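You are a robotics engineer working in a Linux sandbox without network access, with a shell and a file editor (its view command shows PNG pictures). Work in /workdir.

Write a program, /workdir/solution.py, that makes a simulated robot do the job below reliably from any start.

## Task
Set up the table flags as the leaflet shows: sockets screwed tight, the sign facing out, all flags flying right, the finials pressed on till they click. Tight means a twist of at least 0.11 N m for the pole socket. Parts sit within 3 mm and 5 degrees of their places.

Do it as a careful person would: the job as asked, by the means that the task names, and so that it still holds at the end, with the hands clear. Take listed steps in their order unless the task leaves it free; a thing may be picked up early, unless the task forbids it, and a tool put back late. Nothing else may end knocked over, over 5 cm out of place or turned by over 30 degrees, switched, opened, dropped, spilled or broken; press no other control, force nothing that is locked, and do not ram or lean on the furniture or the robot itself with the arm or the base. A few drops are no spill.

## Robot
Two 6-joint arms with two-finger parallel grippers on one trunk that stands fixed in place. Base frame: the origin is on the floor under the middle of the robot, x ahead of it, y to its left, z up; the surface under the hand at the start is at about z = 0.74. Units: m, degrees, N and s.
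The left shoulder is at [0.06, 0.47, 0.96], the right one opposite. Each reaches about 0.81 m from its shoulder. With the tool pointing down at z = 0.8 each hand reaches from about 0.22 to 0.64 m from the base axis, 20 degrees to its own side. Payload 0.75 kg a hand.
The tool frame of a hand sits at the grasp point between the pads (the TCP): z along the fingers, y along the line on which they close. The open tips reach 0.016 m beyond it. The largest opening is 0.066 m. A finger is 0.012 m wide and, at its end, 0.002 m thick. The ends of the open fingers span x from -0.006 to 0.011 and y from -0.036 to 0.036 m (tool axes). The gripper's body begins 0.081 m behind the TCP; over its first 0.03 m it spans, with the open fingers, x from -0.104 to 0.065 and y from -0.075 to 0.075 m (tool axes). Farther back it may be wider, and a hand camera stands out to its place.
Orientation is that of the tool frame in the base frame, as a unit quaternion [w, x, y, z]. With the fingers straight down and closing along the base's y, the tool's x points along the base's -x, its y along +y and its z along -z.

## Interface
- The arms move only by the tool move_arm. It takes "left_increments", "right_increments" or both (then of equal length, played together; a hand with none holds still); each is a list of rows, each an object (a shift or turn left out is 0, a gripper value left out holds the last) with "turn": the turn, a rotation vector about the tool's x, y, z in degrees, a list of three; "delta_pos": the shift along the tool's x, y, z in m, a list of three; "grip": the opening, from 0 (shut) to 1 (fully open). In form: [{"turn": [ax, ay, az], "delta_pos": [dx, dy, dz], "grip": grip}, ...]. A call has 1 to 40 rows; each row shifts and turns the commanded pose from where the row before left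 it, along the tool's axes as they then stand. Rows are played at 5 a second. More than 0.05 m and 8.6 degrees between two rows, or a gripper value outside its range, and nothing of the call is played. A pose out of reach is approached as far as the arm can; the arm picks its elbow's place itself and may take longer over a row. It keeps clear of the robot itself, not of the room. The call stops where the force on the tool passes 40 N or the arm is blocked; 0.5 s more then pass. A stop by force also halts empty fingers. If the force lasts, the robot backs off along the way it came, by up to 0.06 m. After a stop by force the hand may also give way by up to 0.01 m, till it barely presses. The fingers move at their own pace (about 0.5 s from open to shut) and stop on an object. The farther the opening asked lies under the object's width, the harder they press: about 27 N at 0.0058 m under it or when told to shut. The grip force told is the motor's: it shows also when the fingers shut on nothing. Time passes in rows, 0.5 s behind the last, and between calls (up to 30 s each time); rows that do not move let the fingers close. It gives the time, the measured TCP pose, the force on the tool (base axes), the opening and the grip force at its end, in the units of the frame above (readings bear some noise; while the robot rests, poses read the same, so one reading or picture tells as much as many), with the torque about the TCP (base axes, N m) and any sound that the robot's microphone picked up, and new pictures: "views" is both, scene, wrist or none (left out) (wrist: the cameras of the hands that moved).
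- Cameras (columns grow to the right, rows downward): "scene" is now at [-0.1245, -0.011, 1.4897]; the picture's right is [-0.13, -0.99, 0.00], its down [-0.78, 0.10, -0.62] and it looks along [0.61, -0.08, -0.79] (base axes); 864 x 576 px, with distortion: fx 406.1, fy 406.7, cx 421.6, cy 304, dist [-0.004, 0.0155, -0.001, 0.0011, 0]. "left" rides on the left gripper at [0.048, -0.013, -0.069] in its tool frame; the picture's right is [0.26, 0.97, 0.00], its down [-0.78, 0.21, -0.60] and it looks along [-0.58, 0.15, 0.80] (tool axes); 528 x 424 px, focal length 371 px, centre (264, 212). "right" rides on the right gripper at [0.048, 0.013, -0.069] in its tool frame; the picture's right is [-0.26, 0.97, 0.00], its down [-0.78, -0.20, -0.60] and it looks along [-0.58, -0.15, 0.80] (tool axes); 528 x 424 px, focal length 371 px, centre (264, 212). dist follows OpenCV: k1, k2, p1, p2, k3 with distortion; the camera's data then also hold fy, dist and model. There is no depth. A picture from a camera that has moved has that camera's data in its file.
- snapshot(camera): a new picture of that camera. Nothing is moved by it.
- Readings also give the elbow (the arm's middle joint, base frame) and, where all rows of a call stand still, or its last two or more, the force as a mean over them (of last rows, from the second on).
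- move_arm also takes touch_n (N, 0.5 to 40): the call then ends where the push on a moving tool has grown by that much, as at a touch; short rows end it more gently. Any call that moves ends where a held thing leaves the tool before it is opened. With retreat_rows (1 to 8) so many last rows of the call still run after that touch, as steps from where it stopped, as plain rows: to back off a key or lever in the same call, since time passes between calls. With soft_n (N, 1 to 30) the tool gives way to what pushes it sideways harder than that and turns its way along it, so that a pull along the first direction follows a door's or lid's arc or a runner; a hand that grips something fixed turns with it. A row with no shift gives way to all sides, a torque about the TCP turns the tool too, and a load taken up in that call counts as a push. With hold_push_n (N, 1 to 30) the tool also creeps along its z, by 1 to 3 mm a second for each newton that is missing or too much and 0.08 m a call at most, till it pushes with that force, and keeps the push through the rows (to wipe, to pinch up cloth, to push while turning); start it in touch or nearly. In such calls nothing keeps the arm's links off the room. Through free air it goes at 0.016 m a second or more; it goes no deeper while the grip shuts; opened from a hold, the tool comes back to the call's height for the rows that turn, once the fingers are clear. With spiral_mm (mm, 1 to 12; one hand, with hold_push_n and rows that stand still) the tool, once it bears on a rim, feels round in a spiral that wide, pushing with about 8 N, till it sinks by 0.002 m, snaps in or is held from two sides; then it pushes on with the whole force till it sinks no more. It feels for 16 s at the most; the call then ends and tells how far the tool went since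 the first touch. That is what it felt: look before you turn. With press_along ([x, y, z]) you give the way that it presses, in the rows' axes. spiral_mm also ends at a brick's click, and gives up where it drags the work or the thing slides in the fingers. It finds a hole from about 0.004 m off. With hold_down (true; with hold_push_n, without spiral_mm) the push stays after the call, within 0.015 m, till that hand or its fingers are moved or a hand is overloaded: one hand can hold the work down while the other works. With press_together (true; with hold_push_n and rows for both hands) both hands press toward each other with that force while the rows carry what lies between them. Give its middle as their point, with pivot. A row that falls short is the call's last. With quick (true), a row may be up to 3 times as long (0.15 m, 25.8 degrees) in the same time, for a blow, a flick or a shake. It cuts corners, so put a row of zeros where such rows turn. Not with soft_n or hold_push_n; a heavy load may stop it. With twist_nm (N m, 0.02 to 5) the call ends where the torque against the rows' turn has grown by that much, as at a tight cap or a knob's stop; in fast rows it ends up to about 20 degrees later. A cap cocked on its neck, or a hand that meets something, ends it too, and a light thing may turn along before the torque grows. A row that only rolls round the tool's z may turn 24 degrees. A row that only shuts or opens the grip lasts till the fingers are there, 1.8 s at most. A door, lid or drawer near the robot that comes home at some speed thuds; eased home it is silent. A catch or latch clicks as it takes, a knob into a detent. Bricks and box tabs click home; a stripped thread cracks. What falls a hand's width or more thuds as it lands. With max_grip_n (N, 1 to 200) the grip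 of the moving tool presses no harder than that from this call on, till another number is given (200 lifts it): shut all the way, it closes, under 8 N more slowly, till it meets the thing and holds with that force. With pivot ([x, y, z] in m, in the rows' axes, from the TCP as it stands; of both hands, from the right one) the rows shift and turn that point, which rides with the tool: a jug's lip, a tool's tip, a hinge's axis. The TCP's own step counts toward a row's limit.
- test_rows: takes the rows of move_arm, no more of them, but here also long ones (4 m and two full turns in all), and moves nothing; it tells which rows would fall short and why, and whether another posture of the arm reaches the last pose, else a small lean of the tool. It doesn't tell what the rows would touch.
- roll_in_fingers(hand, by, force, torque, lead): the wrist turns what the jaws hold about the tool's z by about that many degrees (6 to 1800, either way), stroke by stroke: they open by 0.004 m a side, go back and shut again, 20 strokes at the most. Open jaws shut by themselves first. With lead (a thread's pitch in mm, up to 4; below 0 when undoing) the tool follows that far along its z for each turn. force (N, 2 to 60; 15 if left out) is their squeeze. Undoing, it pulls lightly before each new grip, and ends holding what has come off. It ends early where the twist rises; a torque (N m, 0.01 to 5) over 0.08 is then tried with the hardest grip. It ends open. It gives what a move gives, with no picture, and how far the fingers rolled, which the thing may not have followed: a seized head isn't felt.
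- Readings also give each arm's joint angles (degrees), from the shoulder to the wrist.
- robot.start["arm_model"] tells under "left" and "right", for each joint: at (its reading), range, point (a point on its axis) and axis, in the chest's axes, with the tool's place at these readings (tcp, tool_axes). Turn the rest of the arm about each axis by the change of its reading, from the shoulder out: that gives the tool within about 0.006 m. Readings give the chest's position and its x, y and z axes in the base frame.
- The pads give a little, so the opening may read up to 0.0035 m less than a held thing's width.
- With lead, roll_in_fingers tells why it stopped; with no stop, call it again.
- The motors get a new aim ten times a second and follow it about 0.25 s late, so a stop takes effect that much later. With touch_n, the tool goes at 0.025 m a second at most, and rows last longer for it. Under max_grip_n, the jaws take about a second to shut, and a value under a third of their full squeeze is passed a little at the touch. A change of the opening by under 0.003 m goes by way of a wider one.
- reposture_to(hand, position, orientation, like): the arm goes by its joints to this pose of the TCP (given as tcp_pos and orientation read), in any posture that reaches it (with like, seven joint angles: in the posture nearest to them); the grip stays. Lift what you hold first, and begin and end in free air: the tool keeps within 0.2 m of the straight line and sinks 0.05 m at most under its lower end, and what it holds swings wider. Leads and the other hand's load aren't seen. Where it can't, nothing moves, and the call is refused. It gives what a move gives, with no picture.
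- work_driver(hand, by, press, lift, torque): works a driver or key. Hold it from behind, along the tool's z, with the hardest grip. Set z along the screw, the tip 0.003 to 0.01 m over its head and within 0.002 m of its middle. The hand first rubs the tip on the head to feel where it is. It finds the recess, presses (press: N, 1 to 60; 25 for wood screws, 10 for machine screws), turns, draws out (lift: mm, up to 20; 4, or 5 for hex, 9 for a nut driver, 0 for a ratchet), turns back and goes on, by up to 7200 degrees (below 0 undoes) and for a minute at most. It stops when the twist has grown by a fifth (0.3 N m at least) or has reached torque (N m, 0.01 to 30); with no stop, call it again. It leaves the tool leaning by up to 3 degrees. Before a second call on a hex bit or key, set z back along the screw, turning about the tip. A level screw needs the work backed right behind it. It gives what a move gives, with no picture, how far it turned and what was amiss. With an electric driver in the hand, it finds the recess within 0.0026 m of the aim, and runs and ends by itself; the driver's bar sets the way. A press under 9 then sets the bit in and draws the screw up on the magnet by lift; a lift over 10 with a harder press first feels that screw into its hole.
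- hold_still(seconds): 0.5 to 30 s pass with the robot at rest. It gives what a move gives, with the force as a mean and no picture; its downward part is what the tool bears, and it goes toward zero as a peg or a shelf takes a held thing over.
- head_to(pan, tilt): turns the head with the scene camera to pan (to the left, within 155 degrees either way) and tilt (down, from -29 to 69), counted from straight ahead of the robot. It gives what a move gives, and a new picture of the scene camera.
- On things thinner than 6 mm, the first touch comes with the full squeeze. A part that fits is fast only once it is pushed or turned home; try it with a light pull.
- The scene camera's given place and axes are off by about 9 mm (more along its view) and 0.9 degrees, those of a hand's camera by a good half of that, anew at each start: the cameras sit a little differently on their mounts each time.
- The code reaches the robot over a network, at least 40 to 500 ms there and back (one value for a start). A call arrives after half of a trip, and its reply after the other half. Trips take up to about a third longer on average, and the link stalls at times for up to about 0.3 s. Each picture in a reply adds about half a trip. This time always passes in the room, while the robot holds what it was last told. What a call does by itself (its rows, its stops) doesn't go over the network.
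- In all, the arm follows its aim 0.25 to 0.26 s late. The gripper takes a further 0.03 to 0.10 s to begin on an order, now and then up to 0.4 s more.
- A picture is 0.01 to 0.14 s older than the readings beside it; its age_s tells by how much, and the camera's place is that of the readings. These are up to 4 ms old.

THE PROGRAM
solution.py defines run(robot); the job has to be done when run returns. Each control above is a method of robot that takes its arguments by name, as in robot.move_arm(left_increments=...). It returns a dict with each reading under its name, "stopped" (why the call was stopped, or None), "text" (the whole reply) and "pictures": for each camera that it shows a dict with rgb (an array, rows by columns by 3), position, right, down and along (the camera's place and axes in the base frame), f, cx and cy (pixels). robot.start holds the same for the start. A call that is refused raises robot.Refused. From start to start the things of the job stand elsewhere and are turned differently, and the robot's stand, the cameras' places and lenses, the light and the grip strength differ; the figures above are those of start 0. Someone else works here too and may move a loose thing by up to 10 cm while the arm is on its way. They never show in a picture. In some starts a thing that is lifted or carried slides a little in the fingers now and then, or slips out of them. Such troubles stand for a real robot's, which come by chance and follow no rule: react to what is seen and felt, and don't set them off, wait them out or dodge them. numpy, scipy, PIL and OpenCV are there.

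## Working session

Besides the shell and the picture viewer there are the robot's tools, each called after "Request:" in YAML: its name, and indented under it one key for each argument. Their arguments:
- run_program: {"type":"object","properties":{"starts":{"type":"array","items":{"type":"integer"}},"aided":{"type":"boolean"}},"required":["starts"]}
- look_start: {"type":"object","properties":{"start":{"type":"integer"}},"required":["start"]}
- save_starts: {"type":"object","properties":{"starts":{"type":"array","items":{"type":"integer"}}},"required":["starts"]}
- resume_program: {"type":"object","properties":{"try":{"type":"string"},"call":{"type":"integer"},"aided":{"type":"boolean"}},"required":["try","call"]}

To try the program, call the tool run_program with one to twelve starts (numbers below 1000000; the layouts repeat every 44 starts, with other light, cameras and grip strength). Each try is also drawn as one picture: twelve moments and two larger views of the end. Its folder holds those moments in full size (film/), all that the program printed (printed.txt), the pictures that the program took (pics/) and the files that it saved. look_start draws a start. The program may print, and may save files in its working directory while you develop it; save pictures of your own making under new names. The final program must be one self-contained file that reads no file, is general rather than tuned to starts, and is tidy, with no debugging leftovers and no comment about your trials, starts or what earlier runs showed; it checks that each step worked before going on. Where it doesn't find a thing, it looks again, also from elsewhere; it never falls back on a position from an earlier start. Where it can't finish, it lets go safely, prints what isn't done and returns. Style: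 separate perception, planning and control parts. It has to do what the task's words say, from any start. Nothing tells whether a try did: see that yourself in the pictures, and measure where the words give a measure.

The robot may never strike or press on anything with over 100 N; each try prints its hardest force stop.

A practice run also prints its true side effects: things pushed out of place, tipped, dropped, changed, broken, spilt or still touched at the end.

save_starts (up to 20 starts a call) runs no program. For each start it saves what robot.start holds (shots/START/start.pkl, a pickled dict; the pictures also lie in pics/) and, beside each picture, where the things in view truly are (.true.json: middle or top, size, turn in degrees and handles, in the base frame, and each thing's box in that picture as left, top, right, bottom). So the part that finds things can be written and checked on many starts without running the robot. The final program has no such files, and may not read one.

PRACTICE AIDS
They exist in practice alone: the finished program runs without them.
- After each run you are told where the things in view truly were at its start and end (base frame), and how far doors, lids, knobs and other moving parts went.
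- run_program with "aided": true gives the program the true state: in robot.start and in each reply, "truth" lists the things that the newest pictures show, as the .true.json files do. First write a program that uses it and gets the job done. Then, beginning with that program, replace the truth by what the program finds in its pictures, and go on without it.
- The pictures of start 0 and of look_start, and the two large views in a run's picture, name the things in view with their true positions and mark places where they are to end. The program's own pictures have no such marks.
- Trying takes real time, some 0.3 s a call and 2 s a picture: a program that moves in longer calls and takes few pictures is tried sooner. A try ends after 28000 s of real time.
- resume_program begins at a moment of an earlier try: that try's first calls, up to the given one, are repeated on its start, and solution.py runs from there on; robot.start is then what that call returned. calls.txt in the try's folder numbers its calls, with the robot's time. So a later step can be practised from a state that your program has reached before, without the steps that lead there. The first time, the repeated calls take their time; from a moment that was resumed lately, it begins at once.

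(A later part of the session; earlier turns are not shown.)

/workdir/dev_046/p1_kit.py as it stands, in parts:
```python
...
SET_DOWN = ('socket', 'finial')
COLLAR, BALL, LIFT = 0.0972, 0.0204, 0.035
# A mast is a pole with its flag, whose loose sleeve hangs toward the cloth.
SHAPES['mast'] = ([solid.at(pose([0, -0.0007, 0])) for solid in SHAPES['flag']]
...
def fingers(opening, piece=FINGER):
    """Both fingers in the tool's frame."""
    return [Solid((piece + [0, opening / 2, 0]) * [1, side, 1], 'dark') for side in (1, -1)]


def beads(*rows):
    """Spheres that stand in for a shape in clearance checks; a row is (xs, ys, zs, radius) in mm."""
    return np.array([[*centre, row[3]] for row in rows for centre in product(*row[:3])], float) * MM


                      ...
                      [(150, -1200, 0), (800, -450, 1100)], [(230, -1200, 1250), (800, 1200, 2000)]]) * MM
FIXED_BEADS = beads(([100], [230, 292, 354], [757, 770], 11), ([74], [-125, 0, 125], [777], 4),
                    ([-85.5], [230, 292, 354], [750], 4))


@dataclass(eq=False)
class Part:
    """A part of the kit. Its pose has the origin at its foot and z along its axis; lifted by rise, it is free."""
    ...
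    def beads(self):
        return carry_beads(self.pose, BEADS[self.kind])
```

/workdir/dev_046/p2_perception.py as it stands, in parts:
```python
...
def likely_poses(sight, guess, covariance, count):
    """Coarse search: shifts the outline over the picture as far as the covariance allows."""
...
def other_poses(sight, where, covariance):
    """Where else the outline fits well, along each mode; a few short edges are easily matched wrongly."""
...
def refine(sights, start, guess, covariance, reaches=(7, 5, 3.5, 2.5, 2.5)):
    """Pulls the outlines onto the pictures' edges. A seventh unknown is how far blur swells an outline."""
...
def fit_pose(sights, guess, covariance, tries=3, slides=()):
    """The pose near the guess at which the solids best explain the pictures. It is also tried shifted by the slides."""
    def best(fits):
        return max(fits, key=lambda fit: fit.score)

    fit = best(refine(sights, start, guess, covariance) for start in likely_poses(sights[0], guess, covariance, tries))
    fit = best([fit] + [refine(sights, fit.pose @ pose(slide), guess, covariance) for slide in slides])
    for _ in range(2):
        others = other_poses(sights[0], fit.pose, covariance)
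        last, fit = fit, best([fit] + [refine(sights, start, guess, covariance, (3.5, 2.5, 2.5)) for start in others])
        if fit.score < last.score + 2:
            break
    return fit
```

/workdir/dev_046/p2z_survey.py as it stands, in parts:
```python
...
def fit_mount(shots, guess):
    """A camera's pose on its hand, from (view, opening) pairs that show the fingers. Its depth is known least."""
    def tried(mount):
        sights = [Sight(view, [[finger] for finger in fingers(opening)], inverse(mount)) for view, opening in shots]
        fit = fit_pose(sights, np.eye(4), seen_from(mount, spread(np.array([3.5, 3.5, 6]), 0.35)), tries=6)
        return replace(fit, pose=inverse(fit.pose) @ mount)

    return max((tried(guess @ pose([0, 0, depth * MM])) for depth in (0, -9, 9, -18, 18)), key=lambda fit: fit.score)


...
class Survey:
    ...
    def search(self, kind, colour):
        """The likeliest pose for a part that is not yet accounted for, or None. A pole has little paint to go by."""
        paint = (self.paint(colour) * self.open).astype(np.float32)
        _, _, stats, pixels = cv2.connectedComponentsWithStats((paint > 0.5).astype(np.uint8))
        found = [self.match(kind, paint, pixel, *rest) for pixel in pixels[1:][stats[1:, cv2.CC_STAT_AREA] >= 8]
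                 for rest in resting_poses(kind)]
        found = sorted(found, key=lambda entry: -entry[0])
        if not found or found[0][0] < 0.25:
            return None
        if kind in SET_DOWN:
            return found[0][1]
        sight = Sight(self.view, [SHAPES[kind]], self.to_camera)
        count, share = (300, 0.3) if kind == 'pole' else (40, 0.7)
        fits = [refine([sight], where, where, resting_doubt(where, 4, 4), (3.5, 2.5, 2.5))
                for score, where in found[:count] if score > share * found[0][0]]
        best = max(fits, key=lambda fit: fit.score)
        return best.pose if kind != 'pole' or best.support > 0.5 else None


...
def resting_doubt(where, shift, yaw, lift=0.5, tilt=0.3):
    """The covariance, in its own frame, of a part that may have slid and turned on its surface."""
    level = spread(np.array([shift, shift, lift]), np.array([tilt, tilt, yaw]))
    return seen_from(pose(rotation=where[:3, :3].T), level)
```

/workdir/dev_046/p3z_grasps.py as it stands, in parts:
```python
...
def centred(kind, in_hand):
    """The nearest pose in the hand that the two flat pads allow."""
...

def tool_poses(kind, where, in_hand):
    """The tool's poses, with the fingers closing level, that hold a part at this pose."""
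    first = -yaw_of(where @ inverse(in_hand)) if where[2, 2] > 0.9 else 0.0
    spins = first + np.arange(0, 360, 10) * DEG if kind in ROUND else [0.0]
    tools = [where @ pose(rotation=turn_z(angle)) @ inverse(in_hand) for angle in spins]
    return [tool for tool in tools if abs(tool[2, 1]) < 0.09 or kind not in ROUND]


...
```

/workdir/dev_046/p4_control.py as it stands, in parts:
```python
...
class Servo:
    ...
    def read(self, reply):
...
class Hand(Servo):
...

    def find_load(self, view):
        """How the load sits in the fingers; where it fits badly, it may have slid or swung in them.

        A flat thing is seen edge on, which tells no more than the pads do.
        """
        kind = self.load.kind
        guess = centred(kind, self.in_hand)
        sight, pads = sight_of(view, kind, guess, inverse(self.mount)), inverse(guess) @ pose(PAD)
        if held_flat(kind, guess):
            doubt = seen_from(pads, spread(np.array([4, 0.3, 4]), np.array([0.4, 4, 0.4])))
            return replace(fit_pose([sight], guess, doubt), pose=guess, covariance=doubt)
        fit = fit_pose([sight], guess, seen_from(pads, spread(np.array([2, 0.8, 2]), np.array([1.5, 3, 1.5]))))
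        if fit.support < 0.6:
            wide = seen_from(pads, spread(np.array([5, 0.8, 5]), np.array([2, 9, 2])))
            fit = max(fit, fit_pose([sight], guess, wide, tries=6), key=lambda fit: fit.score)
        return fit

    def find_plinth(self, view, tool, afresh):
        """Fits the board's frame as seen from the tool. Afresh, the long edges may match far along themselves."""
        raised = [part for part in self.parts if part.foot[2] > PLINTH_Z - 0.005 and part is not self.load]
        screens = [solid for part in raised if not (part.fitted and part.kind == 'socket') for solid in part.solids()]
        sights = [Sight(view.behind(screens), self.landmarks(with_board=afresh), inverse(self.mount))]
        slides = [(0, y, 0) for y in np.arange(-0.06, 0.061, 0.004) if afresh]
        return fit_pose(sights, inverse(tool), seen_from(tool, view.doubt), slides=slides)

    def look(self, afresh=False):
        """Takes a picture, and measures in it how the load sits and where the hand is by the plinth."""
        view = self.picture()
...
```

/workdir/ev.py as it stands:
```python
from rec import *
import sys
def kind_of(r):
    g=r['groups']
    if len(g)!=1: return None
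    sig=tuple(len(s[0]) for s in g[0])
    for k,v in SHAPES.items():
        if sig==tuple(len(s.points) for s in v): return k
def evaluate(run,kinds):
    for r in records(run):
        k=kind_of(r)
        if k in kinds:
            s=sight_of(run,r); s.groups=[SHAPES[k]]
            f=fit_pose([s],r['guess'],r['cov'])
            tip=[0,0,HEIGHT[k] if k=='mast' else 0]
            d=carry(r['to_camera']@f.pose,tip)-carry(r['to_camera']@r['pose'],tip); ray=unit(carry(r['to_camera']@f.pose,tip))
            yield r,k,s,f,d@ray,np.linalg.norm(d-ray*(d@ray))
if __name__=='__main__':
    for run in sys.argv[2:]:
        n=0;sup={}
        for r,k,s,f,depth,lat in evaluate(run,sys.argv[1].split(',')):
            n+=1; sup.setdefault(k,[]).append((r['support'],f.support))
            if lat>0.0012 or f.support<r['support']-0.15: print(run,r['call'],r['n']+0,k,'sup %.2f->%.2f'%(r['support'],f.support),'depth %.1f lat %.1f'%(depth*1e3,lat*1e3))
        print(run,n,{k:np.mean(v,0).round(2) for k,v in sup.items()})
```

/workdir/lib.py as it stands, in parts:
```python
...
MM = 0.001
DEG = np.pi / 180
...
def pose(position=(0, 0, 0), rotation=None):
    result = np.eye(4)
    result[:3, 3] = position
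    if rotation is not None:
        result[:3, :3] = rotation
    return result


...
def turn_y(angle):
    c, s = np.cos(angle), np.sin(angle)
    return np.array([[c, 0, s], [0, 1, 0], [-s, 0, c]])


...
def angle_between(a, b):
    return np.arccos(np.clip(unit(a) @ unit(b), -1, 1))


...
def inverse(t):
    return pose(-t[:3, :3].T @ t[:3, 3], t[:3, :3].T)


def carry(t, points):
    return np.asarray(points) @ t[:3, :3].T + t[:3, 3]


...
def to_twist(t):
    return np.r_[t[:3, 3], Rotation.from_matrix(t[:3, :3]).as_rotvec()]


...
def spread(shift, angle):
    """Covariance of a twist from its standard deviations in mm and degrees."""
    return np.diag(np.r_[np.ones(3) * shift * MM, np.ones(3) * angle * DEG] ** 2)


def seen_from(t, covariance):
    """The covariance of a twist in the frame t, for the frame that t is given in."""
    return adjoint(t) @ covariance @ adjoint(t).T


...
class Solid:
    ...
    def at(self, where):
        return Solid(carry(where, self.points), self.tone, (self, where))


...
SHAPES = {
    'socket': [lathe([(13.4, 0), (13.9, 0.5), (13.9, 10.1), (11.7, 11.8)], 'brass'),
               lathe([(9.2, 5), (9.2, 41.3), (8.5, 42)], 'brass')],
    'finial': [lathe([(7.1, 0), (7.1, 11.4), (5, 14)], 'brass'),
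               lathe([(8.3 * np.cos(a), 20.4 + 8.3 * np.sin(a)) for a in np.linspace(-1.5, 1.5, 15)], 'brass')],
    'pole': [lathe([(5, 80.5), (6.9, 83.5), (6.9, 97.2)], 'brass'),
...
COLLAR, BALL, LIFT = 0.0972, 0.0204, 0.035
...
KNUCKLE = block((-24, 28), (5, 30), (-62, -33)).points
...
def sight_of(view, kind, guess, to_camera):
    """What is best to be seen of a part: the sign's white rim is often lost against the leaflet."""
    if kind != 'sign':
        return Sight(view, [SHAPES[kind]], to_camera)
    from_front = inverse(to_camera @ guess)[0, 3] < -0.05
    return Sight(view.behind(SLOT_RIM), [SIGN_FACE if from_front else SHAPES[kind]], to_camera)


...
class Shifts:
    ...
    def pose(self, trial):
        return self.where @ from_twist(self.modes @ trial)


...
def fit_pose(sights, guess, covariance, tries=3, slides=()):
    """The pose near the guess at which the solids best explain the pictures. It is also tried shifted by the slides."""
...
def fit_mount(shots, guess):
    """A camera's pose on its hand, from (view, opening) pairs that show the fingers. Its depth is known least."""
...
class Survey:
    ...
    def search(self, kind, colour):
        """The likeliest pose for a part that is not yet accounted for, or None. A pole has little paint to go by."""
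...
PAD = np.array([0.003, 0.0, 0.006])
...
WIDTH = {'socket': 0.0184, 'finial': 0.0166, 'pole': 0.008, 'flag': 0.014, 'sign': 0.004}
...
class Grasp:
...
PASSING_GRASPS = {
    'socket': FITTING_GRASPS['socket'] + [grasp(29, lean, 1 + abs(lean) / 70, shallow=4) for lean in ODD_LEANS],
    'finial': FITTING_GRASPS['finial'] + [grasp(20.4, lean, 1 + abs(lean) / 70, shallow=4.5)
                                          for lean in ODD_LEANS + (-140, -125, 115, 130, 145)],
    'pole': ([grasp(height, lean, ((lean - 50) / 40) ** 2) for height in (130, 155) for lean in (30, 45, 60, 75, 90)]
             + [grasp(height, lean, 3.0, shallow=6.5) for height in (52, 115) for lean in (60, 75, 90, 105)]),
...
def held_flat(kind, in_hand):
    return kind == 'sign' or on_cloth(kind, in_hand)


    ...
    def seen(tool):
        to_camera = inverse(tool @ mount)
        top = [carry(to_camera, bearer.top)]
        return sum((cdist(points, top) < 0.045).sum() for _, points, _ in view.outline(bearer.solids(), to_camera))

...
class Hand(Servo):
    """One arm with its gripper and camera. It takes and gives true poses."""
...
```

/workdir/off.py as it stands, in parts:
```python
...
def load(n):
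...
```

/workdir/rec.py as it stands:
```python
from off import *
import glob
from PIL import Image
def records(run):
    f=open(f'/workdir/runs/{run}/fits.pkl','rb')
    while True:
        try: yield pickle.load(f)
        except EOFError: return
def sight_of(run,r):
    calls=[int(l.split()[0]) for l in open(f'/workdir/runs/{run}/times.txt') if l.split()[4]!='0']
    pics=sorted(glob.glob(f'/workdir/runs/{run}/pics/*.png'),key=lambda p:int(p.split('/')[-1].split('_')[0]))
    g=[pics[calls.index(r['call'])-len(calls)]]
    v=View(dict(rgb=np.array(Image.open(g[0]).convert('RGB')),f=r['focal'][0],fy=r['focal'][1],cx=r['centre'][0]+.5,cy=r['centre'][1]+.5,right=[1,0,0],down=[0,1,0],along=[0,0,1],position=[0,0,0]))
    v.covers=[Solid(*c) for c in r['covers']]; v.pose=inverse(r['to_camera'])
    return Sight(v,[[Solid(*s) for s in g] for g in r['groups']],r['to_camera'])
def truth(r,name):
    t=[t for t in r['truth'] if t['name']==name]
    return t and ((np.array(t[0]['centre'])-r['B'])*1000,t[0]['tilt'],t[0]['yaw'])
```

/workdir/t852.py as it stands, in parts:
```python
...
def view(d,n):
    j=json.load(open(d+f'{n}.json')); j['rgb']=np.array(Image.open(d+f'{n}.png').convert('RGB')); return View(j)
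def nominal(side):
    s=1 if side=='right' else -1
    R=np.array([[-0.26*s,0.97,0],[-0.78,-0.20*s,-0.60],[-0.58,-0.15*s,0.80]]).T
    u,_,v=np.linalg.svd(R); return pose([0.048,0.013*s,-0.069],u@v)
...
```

```bash
cd /workdir; cat > t855.py <<'E'
import re,glob,numpy as np
for p in sorted(glob.glob('runs/0[34]*_*/dev.txt')):
    last=None;step='';ev=[];first=False
    for l in open(p):
        if l.startswith('STEP'): step=l[5:].rsplit(' ',2)[0]
        if 'opening' in l: last=None; first=True
        if ' aim step' in l or 'sink' in l: last=None
        m=re.search(r'held (\S+)/(\d+) pad \[(.*?)\] c \[(.*?)\] tilt (\S+) T (.*)',l)
        if m and float(m[1])>0.55:
            pad=np.array(m[3].split(),float)
            kind=[k for k in ('socket','sign','pole','flag','finial') if k in step]
            if first and kind:
                nom={'socket':[29],'pole':[52,115,130,155],'flag':[23,58,60,62],'finial':[20.4],'sign':[24]}[kind[0]]
                e=min(abs(pad[2]-n) for n in nom)
                if e>4.5 and 'fly' not in step: ev.append(f'[{step[8:]} LIFT pad {pad} tilt {m[5]} T{m[6].split("]")[-1]}]')
            elif last is not None and np.linalg.norm(pad-last)>3.5: ev.append(f'[{step[8:]} {last}->{pad} tilt {m[5]} T{m[6].split("]")[-1]}]')
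            last=pad; first=False
    if ev: print(p.split('/')[1],' '.join(ev)[:420])
E
python3 t855.py
```

```text
031_start49 [the left flag on LIFT pad [ 0.7 -0.9 33.5] tilt 1.5 T -110 1]
031_start50 [the left flag on LIFT pad [ 0.3  0.6 43.9] tilt 1.7 T -110 1]
031_start58 [the middle flag on LIFT pad [-1.5  2.1 29.9] tilt 0.8 T -70 1] [the left flag on LIFT pad [ 0.4 -0.1 45. ] tilt 1.1 T -110 1]
031_start70 [the middle flag on LIFT pad [-1.3  2.  28.5] tilt 0.9 T -70 1] [the left flag on LIFT pad [-0.  -0.2 30.7] tilt 1.3 T -110 1]
031_start75 [the left flag on LIFT pad [ 0.6 -0.4 44.3] tilt 1.6 T -110 1]
031_start85 [the left flag on LIFT pad [ 1.3  2.2 41.4] tilt 0.7 T -109 1] [ the left finial on [-0.1  0.5 18. ]->[-0.3  1.9 14.6] tilt 5.1 T -153 5] [the left flag right LIFT pad [-0.   1.3 29.2] tilt 2.1 T -61 2] [the left flag right LIFT pad [ 0.1  0.3 28.2] tilt 3.1 T -91 3]
031_start87 [the left flag on LIFT pad [ 0.4  2.2 43.8] tilt 1.1 T -110 1]
032_start47 [the left flag on LIFT pad [ 0.8  1.  44.7] tilt 0.6 T -110 0]
032_start48 [the left flag on LIFT pad [ 0.8  1.4 43.4] tilt 0.5 T -109 0]
032_start50 [the left flag on LIFT pad [ 0.4 -0.9 44.3] tilt 5.3 T -111 0] [the left flag right LIFT pad [-0.1  0.  30.3] tilt 2.5 T -91 3]
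032_start51 [the left flag on LIFT pad [ 1.   1.9 44.1] tilt 0.3 T -110 1]
032_start54 [the left flag on LIFT pad [-1.9 -5.5 47.1] tilt 0.8 T -110 1] [the left flag on [-1.9 -5.5 47.1]->[-2.  -9.7 49. ] tilt 0.3 T -90 1] [the left flag on [ -4.3 -12.8  51.3]->[-3.9 -9.4 49.3] tilt 2.7 T -98 1] [the left flag right LIFT pad [-0.4  0.7 30.1] tilt 1.6 T -91 2]
032_start59 [the left flag on LIFT pad [ 0.8  1.8 44.6] tilt 1.4 T -110 0]
032_start67 [the left flag on LIFT pad [ 0.  -0.5 45.3] tilt 0.9 T -110 1] [the left flag right LIFT pad [-0.2  0.2 30.2] tilt 2.5 T -91 2]
032_start84 [the middle flag on LIFT pad [ 1.  -0.8 29.7] tilt 1.0 T -69 0] [the left flag on LIFT pad [ 0.6 -0.7 46.3] tilt 1.2 T -109 0]
032_start85 [the left flag on LIFT pad [ 0.7  0.4 44.2] tilt 1.1 T -109 0]
032_start86 [the middle socket on LIFT pad [ 2.  -2.1 42. ] tilt 0.8 T -95 1] [the middle flag on LIFT pad [ 0.2  0.2 32.3] tilt 0.8 T -69 0] [the left flag on LIFT pad [-1.1  1.8 28.7] tilt 0.5 T -71 0] [the left flag right LIFT pad [-1.   1.4 29.3] tilt 1.5 T -93 2]
035_start106 [the left flag on [-1.3 -0.8 22.3]->[-1.2 -4.6 22.6] tilt 5.2 T -90 1]
035_start120 [the middle socket on LIFT pad [ 0.7 -0.2 43.1] tilt 0.7 T -113 0] [the left flag on [-0.6 -3.7 23.1]->[  0.5 -10.8  23. ] tilt 1.3 T -90 1]
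035_start90 [the right flag on [ 0.3  1.3 58.8]->[ 0.6  2.  62.9] tilt 0.8 T -89 1]
045_start19 [the right socket on [-0.1 -0.5 27. ]->[ 0.2  0.4 30.4] tilt 0.1 T -37 1]
045_start43 [the left socket on [ 0.3  0.1 29. ]->[-0.1  0.2 32.9] tilt 0.8 T 153 0]
```

```bash
cd /workdir; cat > t856.py <<'E'
from ev import *
import glob, time
def swung(in_hand, angle, shift=(0,0,0)):
    return pose(PAD+shift, turn_y(angle)) @ pose(-PAD) @ in_hand
def doubt(g, shift, swing):
    return seen_from(inverse(g) @ pose(PAD), spread(np.array([shift, 0.3, shift]), np.array([0.4, swing, 0.4])))
def far(k,a,b):
    pts=np.concatenate([s.points for s in SHAPES[k]]); return np.linalg.norm(carry(a,pts)-carry(b,pts),axis=1).max()*1e3
def one(run):
    rng=np.random.default_rng(1); out=[]; seen={'sign':0,'flag':0}
    for r in records(run):
        k=kind_of(r)
        if k not in ('sign','flag'): continue
        if np.linalg.norm(inverse(r['to_camera'])[:3,3])>0.12 or not held_flat(k,r['guess']): continue
        s=sight_of(run,r); g0=r['guess']
        cases=[g0]
        if seen[k]<2: cases+=[swung(g0,rng.uniform(-6,6)*DEG,np.array([rng.uniform(-6,6),0,-rng.uniform(4,12)])*MM) for _ in range(2)]
        seen[k]+=1
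        for c,g in enumerate(cases):
            firm=fit_pose([s],g,doubt(g,1.0,0.7),tries=2)
            free=fit_pose([s],g,doubt(g,6,6),tries=6)
            out.append((run,r['call'],k,c>0,firm.support,firm.score,far(k,firm.pose,g),free.support,free.score,far(k,free.pose,g),far(k,free.pose,g0),far(k,g,g0)))
    return out
if __name__=='__main__':
    from multiprocessing import Pool
    runs=[p.split('/')[1] for p in sorted(glob.glob('runs/03[2]_*/fits.pkl')+glob.glob('runs/03[345]_*/fits.pkl'))]
    R=sum(Pool(2).map(one,runs),[]); pickle.dump(R,open('t856.pkl','wb'))
    for sim in (False,True):
        print('slid' if sim else 'still', sum(r[3]==sim for r in R))
        for r in R:
            if r[3]==sim and (sim and r[1]%3==0 or not sim and (r[9]>4.5 or r[8]-r[5]>8)): print(' %s %d %s firm %.2f %.0f d%.1f | free %.2f %.0f d%.1f | err %.1f of %.1f'%(r[0][4:],r[1],r[2],*r[4:]))
E
time OMP_NUM_THREADS=1 python3 t856.py
```

```text
still 113
 start48 555 sign firm 0.76 61 d0.9 | free 0.91 74 d3.8 | err 3.8 of 0.0
 start48 558 sign firm 0.83 66 d0.9 | free 0.98 79 d3.9 | err 3.9 of 0.0
 start48 561 sign firm 0.83 66 d0.9 | free 0.98 79 d4.0 | err 4.0 of 0.0
 start50 600 sign firm 0.69 51 d0.4 | free 0.96 69 d5.1 | err 5.1 of 0.0
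 start51 459 sign firm 0.89 57 d1.4 | free 0.88 58 d7.4 | err 7.4 of 0.0
 start53 511 sign firm 0.95 70 d1.1 | free 0.96 70 d6.5 | err 6.5 of 0.0
 start53 527 sign firm 0.95 54 d1.7 | free 0.94 56 d7.3 | err 7.3 of 0.0
 start53 538 sign firm 0.93 53 d1.3 | free 0.96 58 d5.4 | err 5.4 of 0.0
 start67 449 sign firm 0.92 75 d1.4 | free 0.96 78 d5.6 | err 5.6 of 0.0
 start85 845 flag firm 0.86 58 d0.9 | free 1.00 68 d3.7 | err 3.7 of 0.0
 start85 848 flag firm 0.86 58 d0.9 | free 0.99 68 d3.8 | err 3.8 of 0.0
 start86 687 sign firm 0.97 84 d1.5 | free 0.91 72 d10.2 | err 10.2 of 0.0
 start86 713 sign firm 0.93 70 d2.4 | free 0.99 66 d8.5 | err 8.5 of 0.0
 start86 723 sign firm 0.98 69 d1.5 | free 0.88 58 d7.0 | err 7.0 of 0.0
slid 88
 start47 504 sign firm 0.94 62 d3.2 | free 0.94 68 d5.7 | err 7.0 of 7.6
 start47 504 sign firm 0.41 24 d2.7 | free 0.95 67 d15.4 | err 2.3 of 13.7
 start47 507 sign firm 0.32 24 d0.7 | free 0.99 71 d14.3 | err 3.0 of 12.9
 start47 507 sign firm 0.61 39 d2.7 | free 0.99 71 d13.1 | err 4.3 of 14.5
 start47 759 flag firm 0.56 38 d1.8 | free 0.99 68 d19.9 | err 3.7 of 16.3
 start47 759 flag firm 0.52 35 d2.1 | free 0.99 68 d19.3 | err 3.6 of 15.9
 start48 555 sign firm 0.74 55 d2.7 | free 0.91 72 d11.2 | err 3.6 of 7.6
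 start48 555 sign firm 0.50 36 d1.8 | free 0.91 72 d14.2 | err 3.6 of 12.0
 start48 558 sign firm 0.50 36 d2.2 | free 0.98 78 d14.2 | err 3.7 of 11.7
 start48 558 sign firm 0.63 41 d2.8 | free 0.98 77 d16.4 | err 3.7 of 16.2
 start50 600 sign firm 0.46 32 d1.5 | free 0.96 68 d11.4 | err 4.9 of 7.6
 start50 600 sign firm 0.25 16 d2.3 | free 0.96 67 d16.3 | err 4.8 of 11.5
 start50 603 sign firm 0.29 21 d1.4 | free 0.99 72 d14.4 | err 3.1 of 11.3
 start50 603 sign firm 0.41 18 d3.9 | free 0.99 72 d17.9 | err 3.0 of 16.6
 start51 459 sign firm 0.83 51 d2.7 | free 0.88 58 d9.5 | err 10.3 of 7.6
 start51 459 sign firm 0.41 21 d2.7 | free 0.87 56 d18.5 | err 7.3 of 13.7
 start51 462 sign firm 0.95 40 d6.5 | free 1.00 65 d13.6 | err 3.2 of 12.9
 start51 462 sign firm 0.77 45 d2.7 | free 1.00 65 d11.1 | err 4.7 of 14.4
 start54 828 flag firm 0.64 41 d1.7 | free 0.87 62 d11.7 | err 2.7 of 10.3
 start54 828 flag firm 0.48 35 d0.6 | free 0.87 62 d9.4 | err 2.8 of 9.5
 start54 831 flag firm 0.35 25 d0.9 | free 0.78 55 d16.1 | err 2.7 of 16.8
 start54 831 flag firm 0.37 26 d1.0 | free 0.77 53 d15.5 | err 2.5 of 16.2
 start84 819 flag firm 0.74 45 d4.0 | free 0.99 73 d9.7 | err 0.7 of 10.1
 start84 819 flag firm 0.73 54 d1.5 | free 0.99 72 d9.0 | err 0.6 of 9.4
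 start86 648 sign firm 0.58 52 d1.6 | free 0.98 86 d7.4 | err 1.5 of 7.5
 start86 648 sign firm 0.61 49 d3.2 | free 0.95 77 d18.0 | err 8.5 of 13.8
 start86 651 sign firm 0.57 45 d3.0 | free 0.60 50 d12.7 | err 5.4 of 12.8
 start86 651 sign firm 0.40 30 d2.2 | free 0.94 72 d21.7 | err 10.9 of 13.4
real	0m14.317s
user	0m22.458s
sys	0m0.256s
```

```bash
cd /workdir
(OMP_NUM_THREADS=1 python3 sweep.py socket,sign,pole,flag,finial $(seq 0 21) > sw_old_a.txt 2>&1 & OMP_NUM_THREADS=1 python3 sweep.py socket,sign,pole,flag,finial $(seq 22 43) > sw_old_b.txt 2>&1; wait); cat sw_old_a.txt sw_old_b.txt | cut -c1-200 | head -50
```

```text
0 [ 0.438 -0.15 ] so0:r0.4 so1:r0.9 so2:l0.6 si1:r0.7 po0:r0.8 po1:l2.6* po2:l0.4 fl0:r0.8 fl1:r1.9 fl2:r2.8 fi0:r0.1 fi1:r0.1 fi2:l1.1
1 [0.438 0.   ] so0:l2.0* so1:l0.6 so2:l0.0 si1:l1.1 po0:l1.0 po1:l0.5 po2:l0.5 fl0:r1.0 fl1:r2.9 fl2:r3.0* fi0:l2.5* fi1:l0.7 fi2:l0.4
2 [0.388 0.05 ] so0:l1.0 so1:l0.3 so2:l0.0 si1:l0.6 po0:l0.5 po1:l0.7 po2:l0.8 fl0:r0.8 fl1:r2.8 fl2:r3.1* fi0:l1.6 fi1:l0.6 fi2:l0.5
3 [0.438 0.05 ] so0:l1.2 so1:l0.3 so2:l0.0 si1:l0.9 po0:l0.4 po1:l0.5 po2:l0.6 fl0:r1.3 fl1:r3.7* fl2:r3.0* fi0:l2.9 fi1:l1.0 fi2:l0.7
4 [0.438 0.   ] so0:l2.0* so1:l0.6 so2:l0.0 si1:l1.1 po0:l1.0 po1:l0.5 po2:l0.5 fl0:r1.0 fl1:r2.9 fl2:r3.0* fi0:l2.6* fi1:l0.9 fi2:l0.8
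5 [ 0.488 -0.15 ] so0:r0.2 so1:l2.1* so2:l1.0 si1:r0.7 po0:l2.5* po1:l2.5* po2:l0.3 fl0:r1.0 fl1:r2.1 fl2:r3.7* fi0:r0.1 fi1:r0.2 fi2:l1.3
6 [ 0.488 -0.05 ] so0:l2.1* so1:l1.7 so2:l0.3 si1:r1.3 po0:l2.5* po1:l0.4 po2:l0.4 fl0:r1.3 fl1:r3.1 fl2:r3.1* fi0:r0.2 fi1:l2.5* fi2:l0.5
7 [0.388 0.   ] so0:l1.7 so1:l0.6 so2:l0.0 si1:l0.9 po0:l0.5 po1:l0.6 po2:l0.7 fl0:r0.7 fl1:r2.1 fl2:r3.1* fi0:r0.6 fi1:l0.8 fi2:l0.7
8 [ 0.538 -0.05 ] so0:l2.2* so1:l2.7* so2:l0.7 si1:r2.2 po0:l2.5* po1:l1.4 po2:l0.4 fl0:r2.9 fl1:r8.5* fl2:r3.5* fi0:l2.4* fi1:l2.8* fi2:l1.7
9 [ 0.388 -0.1  ] so0:r0.5 so1:l0.9 so2:l0.1 si1:r0.6 po0:r1.2 po1:l0.4 po2:l0.5 fl0:r0.7 fl1:r1.9 fl2:r2.7 fi0:r0.1 fi1:r1.5 fi2:l0.5
10 [0.338 0.   ] so0:r1.1 so1:l0.7 so2:l0.0 si1:r2.6 po0:l0.6 po1:l0.8 po2:l0.9 fl0:r0.7 fl1:r1.9 fl2:r3.3* fi0:l2.0 fi1:l1.6 fi2:l0.5
11 [ 0.438 -0.15 ] so0:r2.3 so1:l2.7* so2:l0.8 si1:r0.7 po0:r0.8 po1:l2.6* po2:l0.4 fl0:r0.8 fl1:r1.9 fl2:r2.8 fi0:r0.1 fi1:r0.2 fi2:l0.6
12 [ 0.438 -0.05 ] so0:l3.0* so1:l0.9 so2:l0.1 si1:r0.9 po0:l2.6* po1:l0.4 po2:l0.5 fl0:r0.9 fl1:r2.1 fl2:r3.0* fi0:r0.2 fi1:l1.2 fi2:l0.7
13 [ 0.438 -0.15 ] so0:r0.9 so1:r1.2 so2:l0.6 si1:r0.7 po0:r0.8 po1:l2.6* po2:l0.4 fl0:r0.8 fl1:r1.9 fl2:r2.8 fi0:r0.1 fi1:r0.2 fi2:r0.4
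14 [0.488 0.   ] so0:l2.7* so1:l1.0 so2:l0.2 si1:l1.6 po0:l2.5* po1:l0.4 po2:l0.4 fl0:r1.8 fl1:r3.7* fl2:r3.1* fi0:l2.5* fi1:l1.4 fi2:l0.5
15 [ 0.388 -0.05 ] so0:l2.1* so1:l0.6 so2:l0.1 si1:r0.6 po0:l1.6 po1:l0.5 po2:l0.6 fl0:r0.7 fl1:r1.9 fl2:r3.0* fi0:r0.2 fi1:l1.4 fi2:l1.1
16 [ 0.438 -0.15 ] so0:r0.4 so1:l2.2* so2:l0.8 si1:r0.7 po0:r0.8 po1:l2.6* po2:l0.4 fl0:r0.8 fl1:r1.9 fl2:r2.8 fi0:r0.1 fi1:r0.2 fi2:l0.8
17 [ 0.438 -0.15 ] so0:r0.7 so1:r1.6 so2:l0.6 si1:r0.7 po0:r0.8 po1:l2.6* po2:l0.4 fl0:r0.8 fl1:r1.9 fl2:r2.8 fi0:r0.1 fi1:r0.8 fi2:l2.7
18 [0.388 0.   ] so0:l1.8 so1:l0.3 so2:l0.0 si1:l0.9 po0:l0.5 po1:l0.6 po2:l0.7 fl0:r0.7 fl1:r2.1 fl2:r3.1* fi0:r0.2 fi1:l0.8 fi2:l1.0
19 [ 0.438 -0.1  ] so0:r1.9 so1:l1.8 so2:l0.3 si1:r0.7 po0:l2.6* po1:l0.5 po2:l0.4 fl0:r0.8 fl1:r1.9 fl2:r3.1* fi0:r0.1 fi1:r0.2 fi2:l1.1
20 [0.438 0.   ] so0:l2.0* so1:l0.5 so2:l0.1 si1:l1.1 po0:l1.0 po1:l0.5 po2:l0.5 fl0:r1.0 fl1:r2.9 fl2:r3.0* fi0:l2.4* fi1:l0.6 fi2:l2.3
21 [ 0.388 -0.15 ] so0:r0.2 so1:l2.1 so2:l0.4 si1:r0.7 po0:r0.5 po1:l0.8 po2:l0.5 fl0:r0.8 fl1:r2.0 fl2:r1.4 fi0:r0.2 fi1:r1.5 fi2:l1.3
22 [ 0.438 -0.05 ] so0:l3.0* so1:l1.0 so2:l0.2 si1:r0.9 po0:l2.6* po1:l0.4 po2:l0.5 fl0:r0.9 fl1:r2.1 fl2:r3.0* fi0:r0.5 fi1:l1.3 fi2:l0.4
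23 [0.388 0.05 ] so0:l0.8 so1:l0.1 so2:l0.3 si1:l0.6 po0:l0.5 po1:l0.7 po2:l0.8 fl0:r0.8 fl1:r2.8 fl2:r3.1* fi0:l2.3 fi1:l0.6 fi2:l0.4
24 [ 0.488 -0.05 ] so0:l2.1* so1:l1.7 so2:l0.4 si1:r1.3 po0:l2.5* po1:l0.4 po2:l0.4 fl0:r1.3 fl1:r3.1 fl2:r3.1* fi0:r0.2 fi1:l2.6* fi2:l1.2
25 [ 0.388 -0.1  ] so0:r0.7 so1:r0.6 so2:l0.1 si1:r0.6 po0:r1.2 po1:l0.4 po2:l0.5 fl0:r0.7 fl1:r1.9 fl2:r2.7 fi0:r0.1 fi1:r1.2 fi2:l0.8
26 [0.438 0.05 ] so0:l1.2 so1:l0.6 so2:l0.0 si1:l0.9 po0:l0.4 po1:l0.5 po2:l0.6 fl0:r1.3 fl1:r3.7* fl2:r3.0* fi0:l1.9 fi1:l0.7 fi2:l0.4
27 [0.488 0.   ] so0:l2.2* so1:l0.9 so2:l0.4 si1:l1.6 po0:l2.5* po1:l0.4 po2:l0.4 fl0:r1.8 fl1:r3.7* fl2:r3.1* fi0:l2.4* fi1:l1.3 fi2:l0.4
28 [ 0.438 -0.05 ] so0:l2.0* so1:l1.0 so2:l0.1 si1:r0.9 po0:l2.6* po1:l0.4 po2:l0.5 fl0:r0.9 fl1:r2.1 fl2:r3.0* fi0:r0.2 fi1:l1.2 fi2:l0.4
29 [0.488 0.   ] so0:l2.2* so1:l0.9 so2:l0.3 si1:l1.6 po0:l2.5* po1:l0.4 po2:l0.4 fl0:r1.8 fl1:r3.7* fl2:r3.1* fi0:l2.4* fi1:l1.3 fi2:l1.0
30 [ 0.438 -0.05 ] so0:l3.0* so1:l1.0 so2:l0.2 si1:r0.9 po0:l2.6* po1:l0.4 po2:l0.5 fl0:r0.9 fl1:r2.1 fl2:r3.0* fi0:r0.1 fi1:l1.0 fi2:l0.4
31 [ 0.438 -0.1  ] so0:r0.7 so1:l1.8 so2:l0.3 si1:r0.7 po0:l2.6* po1:l0.5 po2:l0.4 fl0:r0.8 fl1:r1.9 fl2:r3.1* fi0:r0.1 fi1:l3.4* fi2:l1.0
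32 [ 0.438 -0.1  ] so0:r2.0 so1:l1.9 so2:l0.3 si1:r0.7 po0:l2.6* po1:l0.5 po2:l0.4 fl0:r0.8 fl1:r1.9 fl2:r3.1* fi0:r0.2 fi1:r0.4 fi2:l1.1
33 [0.488 0.   ] so0:l2.2* so1:l0.9 so2:l0.3 si1:l1.6 po0:l2.5* po1:l0.4 po2:l0.4 fl0:r1.8 fl1:r3.7* fl2:r3.1* fi0:l2.5* fi1:l1.1 fi2:l0.5
34 [0.438 0.   ] so0:l2.0* so1:l0.6 so2:l0.1 si1:l1.1 po0:l1.0 po1:l0.5 po2:l0.5 fl0:r1.0 fl1:r2.9 fl2:r3.0* fi0:r2.2 fi1:l1.3 fi2:l0.4
35 [ 0.388 -0.1  ] so0:r0.5 so1:l0.9 so2:l0.3 si1:r0.6 po0:r1.2 po1:l0.4 po2:l0.5 fl0:r0.7 fl1:r1.9 fl2:r2.7 fi0:r0.1 fi1:r0.3 fi2:l0.8
36 [ 0.388 -0.1  ] so0:r0.8 so1:l0.9 so2:l0.2 si1:r0.6 po0:r1.2 po1:l0.4 po2:l0.5 fl0:r0.7 fl1:r1.9 fl2:r2.7 fi0:r0.3 fi1:l1.5 fi2:l1.7
37 [ 0.438 -0.05 ] so0:l2.0* so1:l1.0 so2:l0.1 si1:r0.9 po0:l2.6* po1:l0.4 po2:l0.5 fl0:r0.9 fl1:r2.1 fl2:r3.0* fi0:l2.5* fi1:l1.3 fi2:l0.7
38 [0.438 0.05 ] so0:l1.1 so1:l0.4 so2:l0.0 si1:l0.9 po0:l0.4 po1:l0.5 po2:l0.6 fl0:r1.3 fl1:r3.7* fl2:r3.0* fi0:l1.9 fi1:l1.0 fi2:l0.5
39 [0.488 0.   ] so0:l2.4* so1:l1.0 so2:l0.3 si1:l1.6 po0:l2.5* po1:l0.4 po2:l0.4 fl0:r1.8 fl1:r3.7* fl2:r3.1* fi0:l2.5* fi1:l1.3 fi2:l0.6
40 [0.488 0.   ] so0:l2.2* so1:l0.9 so2:l0.3 si1:l1.6 po0:l2.5* po1:l0.4 po2:l0.4 fl0:r1.8 fl1:r3.7* fl2:r3.1* fi0:l2.5* fi1:l0.9 fi2:l1.1
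41 [ 0.438 -0.05 ] so0:l2.0* so1:l1.0 so2:l0.1 si1:r0.9 po0:l2.6* po1:l0.4 po2:l0.5 fl0:r0.9 fl1:r2.1 fl2:r3.0* fi0:r0.7 fi1:l3.6* fi2:l0.4
42 [ 0.538 -0.05 ] so0:l2.2* so1:l2.7* so2:l0.8 si1:r2.2 po0:l2.5* po1:l1.4 po2:l0.4 fl0:r2.9 fl1:r8.5* fl2:r3.5* fi0:r1.5 fi1:l2.8* fi2:l0.8
43 [ 0.488 -0.1  ] so0:l2.5* so1:l2.2* so2:l0.6 si1:r0.9 po0:l2.5* po1:l1.5 po2:l0.4 fl0:r1.1 fl1:r2.5 fl2:r3.1* fi0:l2.4* fi1:l3.4* fi2:l0.9
```

```bash
cd /workdir; python3 - <<'E'
import re
def sub(path,a,b):
    s=open(path).read(); assert s.count(a)==1,(path,a,s.count(a)); open(path,'w').write(s.replace(a,b))
sub('dev/p1_kit.py',"COLLAR, BALL, LIFT = 0.0972, 0.0204, 0.035\n","COLLAR, BALL = 0.0972, 0.0204\n# Lifted so far, a part is clear of its cup or peg even if it slides in the fingers.\nLIFT = 0.055\n")
sub('dev/p1_kit.py',"""FIXED_BEADS = beads(([100], [230, 292, 354], [757, 770], 11), ([74], [-125, 0, 125], [777], 4),
                    ([-85.5], [230, 292, 354], [750], 4))""","""# The poles' cups, the studs, the finials' pegs and the flags' pegs.
FIXED_BEADS = beads(([100], [230, 292, 354], [757, 770], 11), ([74], [-125, 0, 125], [777], 4),
                    ([-85.5], [230, 292, 354], [750], 4), ([-50, 25, 100], [-265], [755, 764, 773], 4))""")
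sub('dev/p3z_grasps.py','''def tool_poses(kind, where, in_hand):''','''def swung(in_hand, angle):
    """A pose in the hand, turned about the line between the pads."""
    return pose(PAD, turn_y(angle)) @ pose(-PAD) @ in_hand


def grip_doubt(kind, in_hand, slide, swing):
    """The covariance of a held part that may slide and swing between the pads by so many mm and degrees."""
    shift, angle = (0.3, 0.4) if held_flat(kind, in_hand) else (0.8, 1.5)
    play = spread(np.array([slide, shift, slide]), np.array([angle, swing, angle]))
    return seen_from(inverse(in_hand) @ pose(PAD), play)


def tool_poses(kind, where, in_hand):''')
s=open('dev/p4_control.py').read()
a=s.index('    def find_load(self, view):'); b=s.index('    def find_plinth(')
s=s[:a]+'''    def find_load(self, view):
        """How the load sits in the fingers; where it fits badly, it may have slid in them or been knocked round.

        A flat thing is seen edge on, so it counts as moved only where the picture leaves no doubt.
        """
        kind = self.load.kind
        guess = centred(kind, self.in_hand)
        sight = sight_of(view, kind, guess, inverse(self.mount))

        def fitted(start, slide, swing, tries=3):
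            return fit_pose([sight], start, grip_doubt(kind, start, slide, swing), tries)

        if held_flat(kind, guess):
            fit = fitted(guess, 6, 6, tries=6)
            if fit.support < 0.7 or fit.score < 1.3 * fitted(guess, 1, 0.7).score:
                fit = replace(fit, pose=guess, covariance=grip_doubt(kind, guess, 4, 4))
        else:
            fit = fitted(guess, 2, 3)
            if fit.support < 0.6:
                fit = best_fit([fit, fitted(guess, 5, 9, tries=6)])
        if fit.support < 0.7:
            knocked = best_fit(fitted(swung(guess, angle * DEG), 5, 9) for angle in (-75, -50, -25, 25, 50, 75))
            if knocked.support > 0.75 and knocked.score > 1.5 * fit.score + 15:
                return knocked
        return fit

'''+s[b:]
open('dev/p4_control.py','w').write(s)
sub('dev/p2_perception.py','''    """The pose near the guess at which the solids best explain the pictures. It is also tried shifted by the slides."""
    def best(fits):
        return max(fits, key=lambda fit: fit.score)

    fit = best(refine(sights, start, guess, covariance) for start in likely_poses(sights[0], guess, covariance, tries))
    fit = best([fit] + [refine(sights, fit.pose @ pose(slide), guess, covariance) for slide in slides])
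    for _ in range(2):
        others = other_poses(sights[0], fit.pose, covariance)
        last, fit = fit, best([fit] + [refine(sights, start, guess, covariance, (3.5, 2.5, 2.5)) for start in others])
''','''    """The pose near the guess at which the solids best explain the pictures. It is also tried shifted by the slides."""
    starts = likely_poses(sights[0], guess, covariance, tries)
    fit = best_fit(refine(sights, start, guess, covariance) for start in starts)
    fit = best_fit([fit] + [refine(sights, fit.pose @ pose(slide), guess, covariance) for slide in slides])
    for _ in range(2):
        last, starts = fit, other_poses(sights[0], fit.pose, covariance)
        fit = best_fit([fit] + [refine(sights, start, guess, covariance, (3.5, 2.5, 2.5)) for start in starts])
''')
sub('dev/p2_perception.py','''@dataclass
class Sight:''','''def best_fit(fits):
    return max(fits, key=lambda fit: fit.score)


@dataclass
class Sight:''')
sub('dev/p2z_survey.py',"return max((tried(guess @ pose([0, 0, depth * MM])) for depth in (0, -9, 9, -18, 18)), key=lambda fit: fit.score)","return best_fit(tried(guess @ pose([0, 0, depth * MM])) for depth in (0, -9, 9, -18, 18))")
sub('dev/p2z_survey.py','''        fits = [refine([sight], where, where, resting_doubt(where, 4, 4), (3.5, 2.5, 2.5))
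                for score, where in found[:count] if score > share * found[0][0]]
        best = max(fits, key=lambda fit: fit.score)
''','''        best = best_fit(refine([sight], where, where, resting_doubt(where, 4, 4), (3.5, 2.5, 2.5))
                        for score, where in found[:count] if score > share * found[0][0])
''')
E
./build.sh; cp solution_046.txt solution.py
(OMP_NUM_THREADS=1 python3 sweep.py socket,sign,pole,flag,finial $(seq 0 21) > sw_new_a.txt 2>&1 & OMP_NUM_THREADS=1 python3 sweep.py socket,sign,pole,flag,finial $(seq 22 43) > sw_new_b.txt 2>&1; wait)
cat > swd.py <<'E'
import re
old=open('sw_old_a.txt').readlines()+open('sw_old_b.txt').readlines(); new=open('sw_new_a.txt').readlines()+open('sw_new_b.txt').readlines()
for a,b in zip(old,new):
    A,B=(re.findall(r'(\w\w\d):([lr-])([\d.]+|inf)(\*?)',x) for x in (a,b))
    d=[f'{x[0]} {x[1]}{x[2]}{x[3]}->{y[1]}{y[2]}{y[3]}' for x,y in zip(A,B) if x[1]!=y[1] or x[3]!=y[3] or abs(float(x[2])-float(y[2]))>0.25]
    if d or len(A)!=len(B): print(a.split(']')[0],d)
E
python3 swd.py
```

```text
(no output)
```

```bash
cd /workdir; wc -l sw_new_*.txt; du -k runs/0[34]*/fits.pkl | awk '$1>10{split($2,a,"/"); split(a[2],b,"_"); c[b[1]]++} END{for(k in c) print k,c[k]}' | sort | tr '\n' ' '; cat > t857.py <<'E'
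from ev import *
import glob, time, lib, t852
from types import SimpleNamespace as NS
def far(k,a,b):
    pts=np.concatenate([s.points for s in SHAPES[k]]); return np.linalg.norm(carry(a,pts)-carry(b,pts),axis=1).max()*1e3
def one(run):
    out=[]; done=set()
    for r in records(run):
        k=kind_of(r)
        if k not in WIDTH or r['call'] in done or np.linalg.norm(inverse(r['to_camera'])[:3,3])>0.12: continue
        done.add(r['call'])
        if r['support']>0.8 and not held_flat(k,r['guess']): continue
        s=sight_of(run,r); h=NS(load=NS(kind=k),in_hand=r['guess'],mount=inverse(r['to_camera']))
        s.view.pose=pose([5,5,5])
        t=time.time(); f=Hand.find_load(h,s.view); t=time.time()-t
        out.append((run,r['call'],k,held_flat(k,r['guess']),r['support'],f.support,f.points,far(k,f.pose,centred(k,r['guess'])),far(k,f.pose,r['pose']),angle_between(f.pose[:3,2],r['guess'][:3,2])/DEG,t))
    return out
if __name__=='__main__':
    d='runs/046_start852593/pics/'; mount=fit_mount([(t852.view(d,'034_right'),0.066),(t852.view(d,'032_right'),0.046)],t852.nominal('right')).pose
    h=NS(load=NS(kind='flag'),in_hand=PASSING_GRASPS['flag'][0].in_hand,mount=mount)
    for n in (991,996,1006,1016,1029):
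        v=t852.view(d,f'{n}_right'); v.covers=[s.at(inverse(mount)) for s in fingers(0.0006)+fingers(0.0006,KNUCKLE)]
        f=Hand.find_load(h,v); h.in_hand=f.pose; print(n,'%.2f'%f.support,carry(inverse(f.pose),PAD),to_twist(f.pose@inverse(PASSING_GRASPS['flag'][0].in_hand))[3:]/DEG)
    from multiprocessing import Pool
    runs=[p.split('/')[1] for p in sorted(glob.glob('runs/03[1-5]_*/fits.pkl')+glob.glob('runs/04*/fits.pkl'))]
    R=sum(Pool(2).map(one,runs),[]); print(len(R),'flat',sum(r[3] for r in R),'low',sum(r[4]<.7 for r in R),'time',np.mean([r[-1] for r in R]),max(r[-1] for r in R))
    for r in R:
        if (r[3] and r[7]>0.1) or r[9]>14 or (not r[3] and r[8]>6): print(' %s %d %s flat%d old %.2f new %.2f/%d moved %.1f vs old %.1f ang %.0f'%r[:-1])
E
time OMP_NUM_THREADS=1 python3 t857.py | head -70
```

```text
  22 sw_new_a.txt
  22 sw_new_b.txt
  44 total
031 12 032 12 991 0.99 [ 0.    -0.087  0.067] [0.327 5.296 0.071]
996 0.85 [ 0.    -0.085  0.067] [-0.097 54.362  0.007]
1006 0.89 [-0.    -0.085  0.067] [-0.    54.362  0.   ]
1016 0.83 [-0.    -0.085  0.067] [-0.    54.362  0.   ]
1029 0.83 [-0.    -0.085  0.067] [-0.    54.362  0.   ]
722 flat 249 low 172 time 0.2614300551506951 1.2037513256072998
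 031_start48 526 sign flat1 old 0.89 new 0.95/130 moved 10.4 vs old 18.5 ang 9
 031_start48 534 sign flat1 old 0.82 new 0.99/93 moved 13.7 vs old 18.7 ang 11
 031_start48 543 sign flat1 old 0.87 new 0.94/130 moved 15.0 vs old 18.0 ang 11
 031_start48 553 sign flat1 old 0.84 new 0.98/130 moved 12.7 vs old 16.8 ang 11
 031_start48 563 sign flat1 old 0.82 new 0.99/130 moved 12.1 vs old 16.2 ang 10
 031_start54 558 sign flat1 old 0.93 new 0.91/130 moved 0.0 vs old 12.5 ang 16
 031_start54 572 sign flat1 old 0.94 new 0.95/130 moved 0.0 vs old 12.0 ang 20
 031_start54 576 sign flat1 old 0.95 new 0.95/129 moved 0.0 vs old 12.3 ang 19
 031_start54 583 sign flat1 old 0.95 new 0.94/129 moved 0.0 vs old 12.9 ang 19
 031_start54 589 sign flat1 old 0.93 new 0.94/130 moved 0.0 vs old 11.3 ang 19
 031_start54 597 sign flat1 old 0.92 new 0.94/129 moved 0.0 vs old 12.0 ang 19
 031_start54 607 sign flat1 old 0.94 new 0.95/128 moved 0.0 vs old 11.9 ang 19
 031_start54 617 sign flat1 old 0.93 new 0.94/129 moved 0.0 vs old 11.9 ang 19
 031_start54 620 sign flat1 old 0.94 new 0.95/129 moved 0.0 vs old 12.0 ang 19
 031_start54 623 sign flat1 old 0.93 new 0.94/130 moved 0.0 vs old 13.4 ang 19
 031_start54 626 sign flat1 old 0.93 new 0.94/129 moved 0.0 vs old 16.9 ang 18
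 031_start54 630 sign flat1 old 0.95 new 0.95/130 moved 0.0 vs old 19.4 ang 24
 031_start54 633 sign flat1 old 0.94 new 0.96/128 moved 0.0 vs old 18.2 ang 27
 031_start54 637 sign flat1 old 0.95 new 0.98/129 moved 0.0 vs old 18.2 ang 27
 031_start54 645 sign flat1 old 0.92 new 0.98/130 moved 20.9 vs old 29.4 ang 29
 031_start54 654 sign flat1 old 0.89 new 0.97/125 moved 23.4 vs old 32.3 ang 29
 031_start54 663 sign flat1 old 0.83 new 0.97/125 moved 25.1 vs old 34.2 ang 30
 031_start54 672 sign flat1 old 0.78 new 0.95/126 moved 27.3 vs old 36.2 ang 30
 031_start54 683 sign flat1 old 0.80 new 0.92/126 moved 22.4 vs old 33.0 ang 29
 031_start54 694 sign flat1 old 0.83 new 0.94/125 moved 23.0 vs old 32.4 ang 29
 031_start54 697 sign flat1 old 0.84 new 0.94/125 moved 23.1 vs old 24.1 ang 29
 031_start54 701 sign flat1 old 0.82 new 0.94/125 moved 14.7 vs old 22.0 ang 30
 031_start54 708 sign flat1 old 0.83 new 0.96/126 moved 0.0 vs old 17.7 ang 27
 031_start54 716 sign flat1 old 0.79 new 0.96/126 moved 15.7 vs old 24.9 ang 28
 031_start54 726 sign flat1 old 0.79 new 0.97/126 moved 0.0 vs old 17.9 ang 27
 031_start54 737 sign flat1 old 0.78 new 0.95/128 moved 0.0 vs old 17.6 ang 27
 031_start54 740 sign flat1 old 0.51 new 0.93/127 moved 14.1 vs old 24.5 ang 27
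 031_start54 746 sign flat1 old 0.83 new 0.93/127 moved 14.3 vs old 25.3 ang 27
 031_start54 752 sign flat1 old 0.76 new 0.94/127 moved 13.4 vs old 24.3 ang 29
 031_start54 758 sign flat1 old 0.82 new 0.92/127 moved 13.6 vs old 29.8 ang 29
 031_start54 762 sign flat1 old 0.77 new 0.95/128 moved 17.6 vs old 29.6 ang 31
 031_start54 770 sign flat1 old 0.77 new 0.96/127 moved 19.7 vs old 29.9 ang 31
 031_start54 778 sign flat1 old 0.72 new 0.94/124 moved 22.1 vs old 31.7 ang 31
 031_start54 787 sign flat1 old 0.73 new 0.96/128 moved 19.6 vs old 32.1 ang 31
 031_start54 795 sign flat1 old 0.75 new 0.97/127 moved 20.3 vs old 31.4 ang 31
 031_start54 804 sign flat1 old 0.71 new 0.95/127 moved 21.9 vs old 32.1 ang 31
 031_start54 812 sign flat1 old 0.71 new 0.95/127 moved 23.1 vs old 33.0 ang 31
 031_start54 822 sign flat1 old 0.67 new 0.89/126 moved 21.0 vs old 34.0 ang 31
 031_start54 833 sign flat1 old 0.69 new 0.93/127 moved 20.9 vs old 33.6 ang 32
 031_start85 731 flag flat0 old 0.79 new 0.86/250 moved 8.1 vs old 12.2 ang 3
 031_start85 797 flag flat0 old 0.77 new 0.85/137 moved 8.2 vs old 7.1 ang 3
 032_start50 600 sign flat1 old 0.96 new 0.96/110 moved 5.1 vs old 0.2 ang 1
 032_start50 1178 flag flat0 old 0.43 new 0.44/180 moved 10.2 vs old 8.3 ang 6
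 032_start50 1196 flag flat0 old 0.44 new 0.60/159 moved 64.1 vs old 63.8 ang 28
 032_start54 993 flag flat0 old 0.49 new 0.52/182 moved 7.1 vs old 7.3 ang 3
 032_start54 1096 flag flat0 old 0.60 new 0.58/195 moved 1.3 vs old 7.1 ang 1
 032_start86 239 socket flat0 old 0.30 new 0.85/111 moved 13.4 vs old 10.9 ang 1
real	1m53.743s
user	3m15.435s
sys	0m1.634s
```

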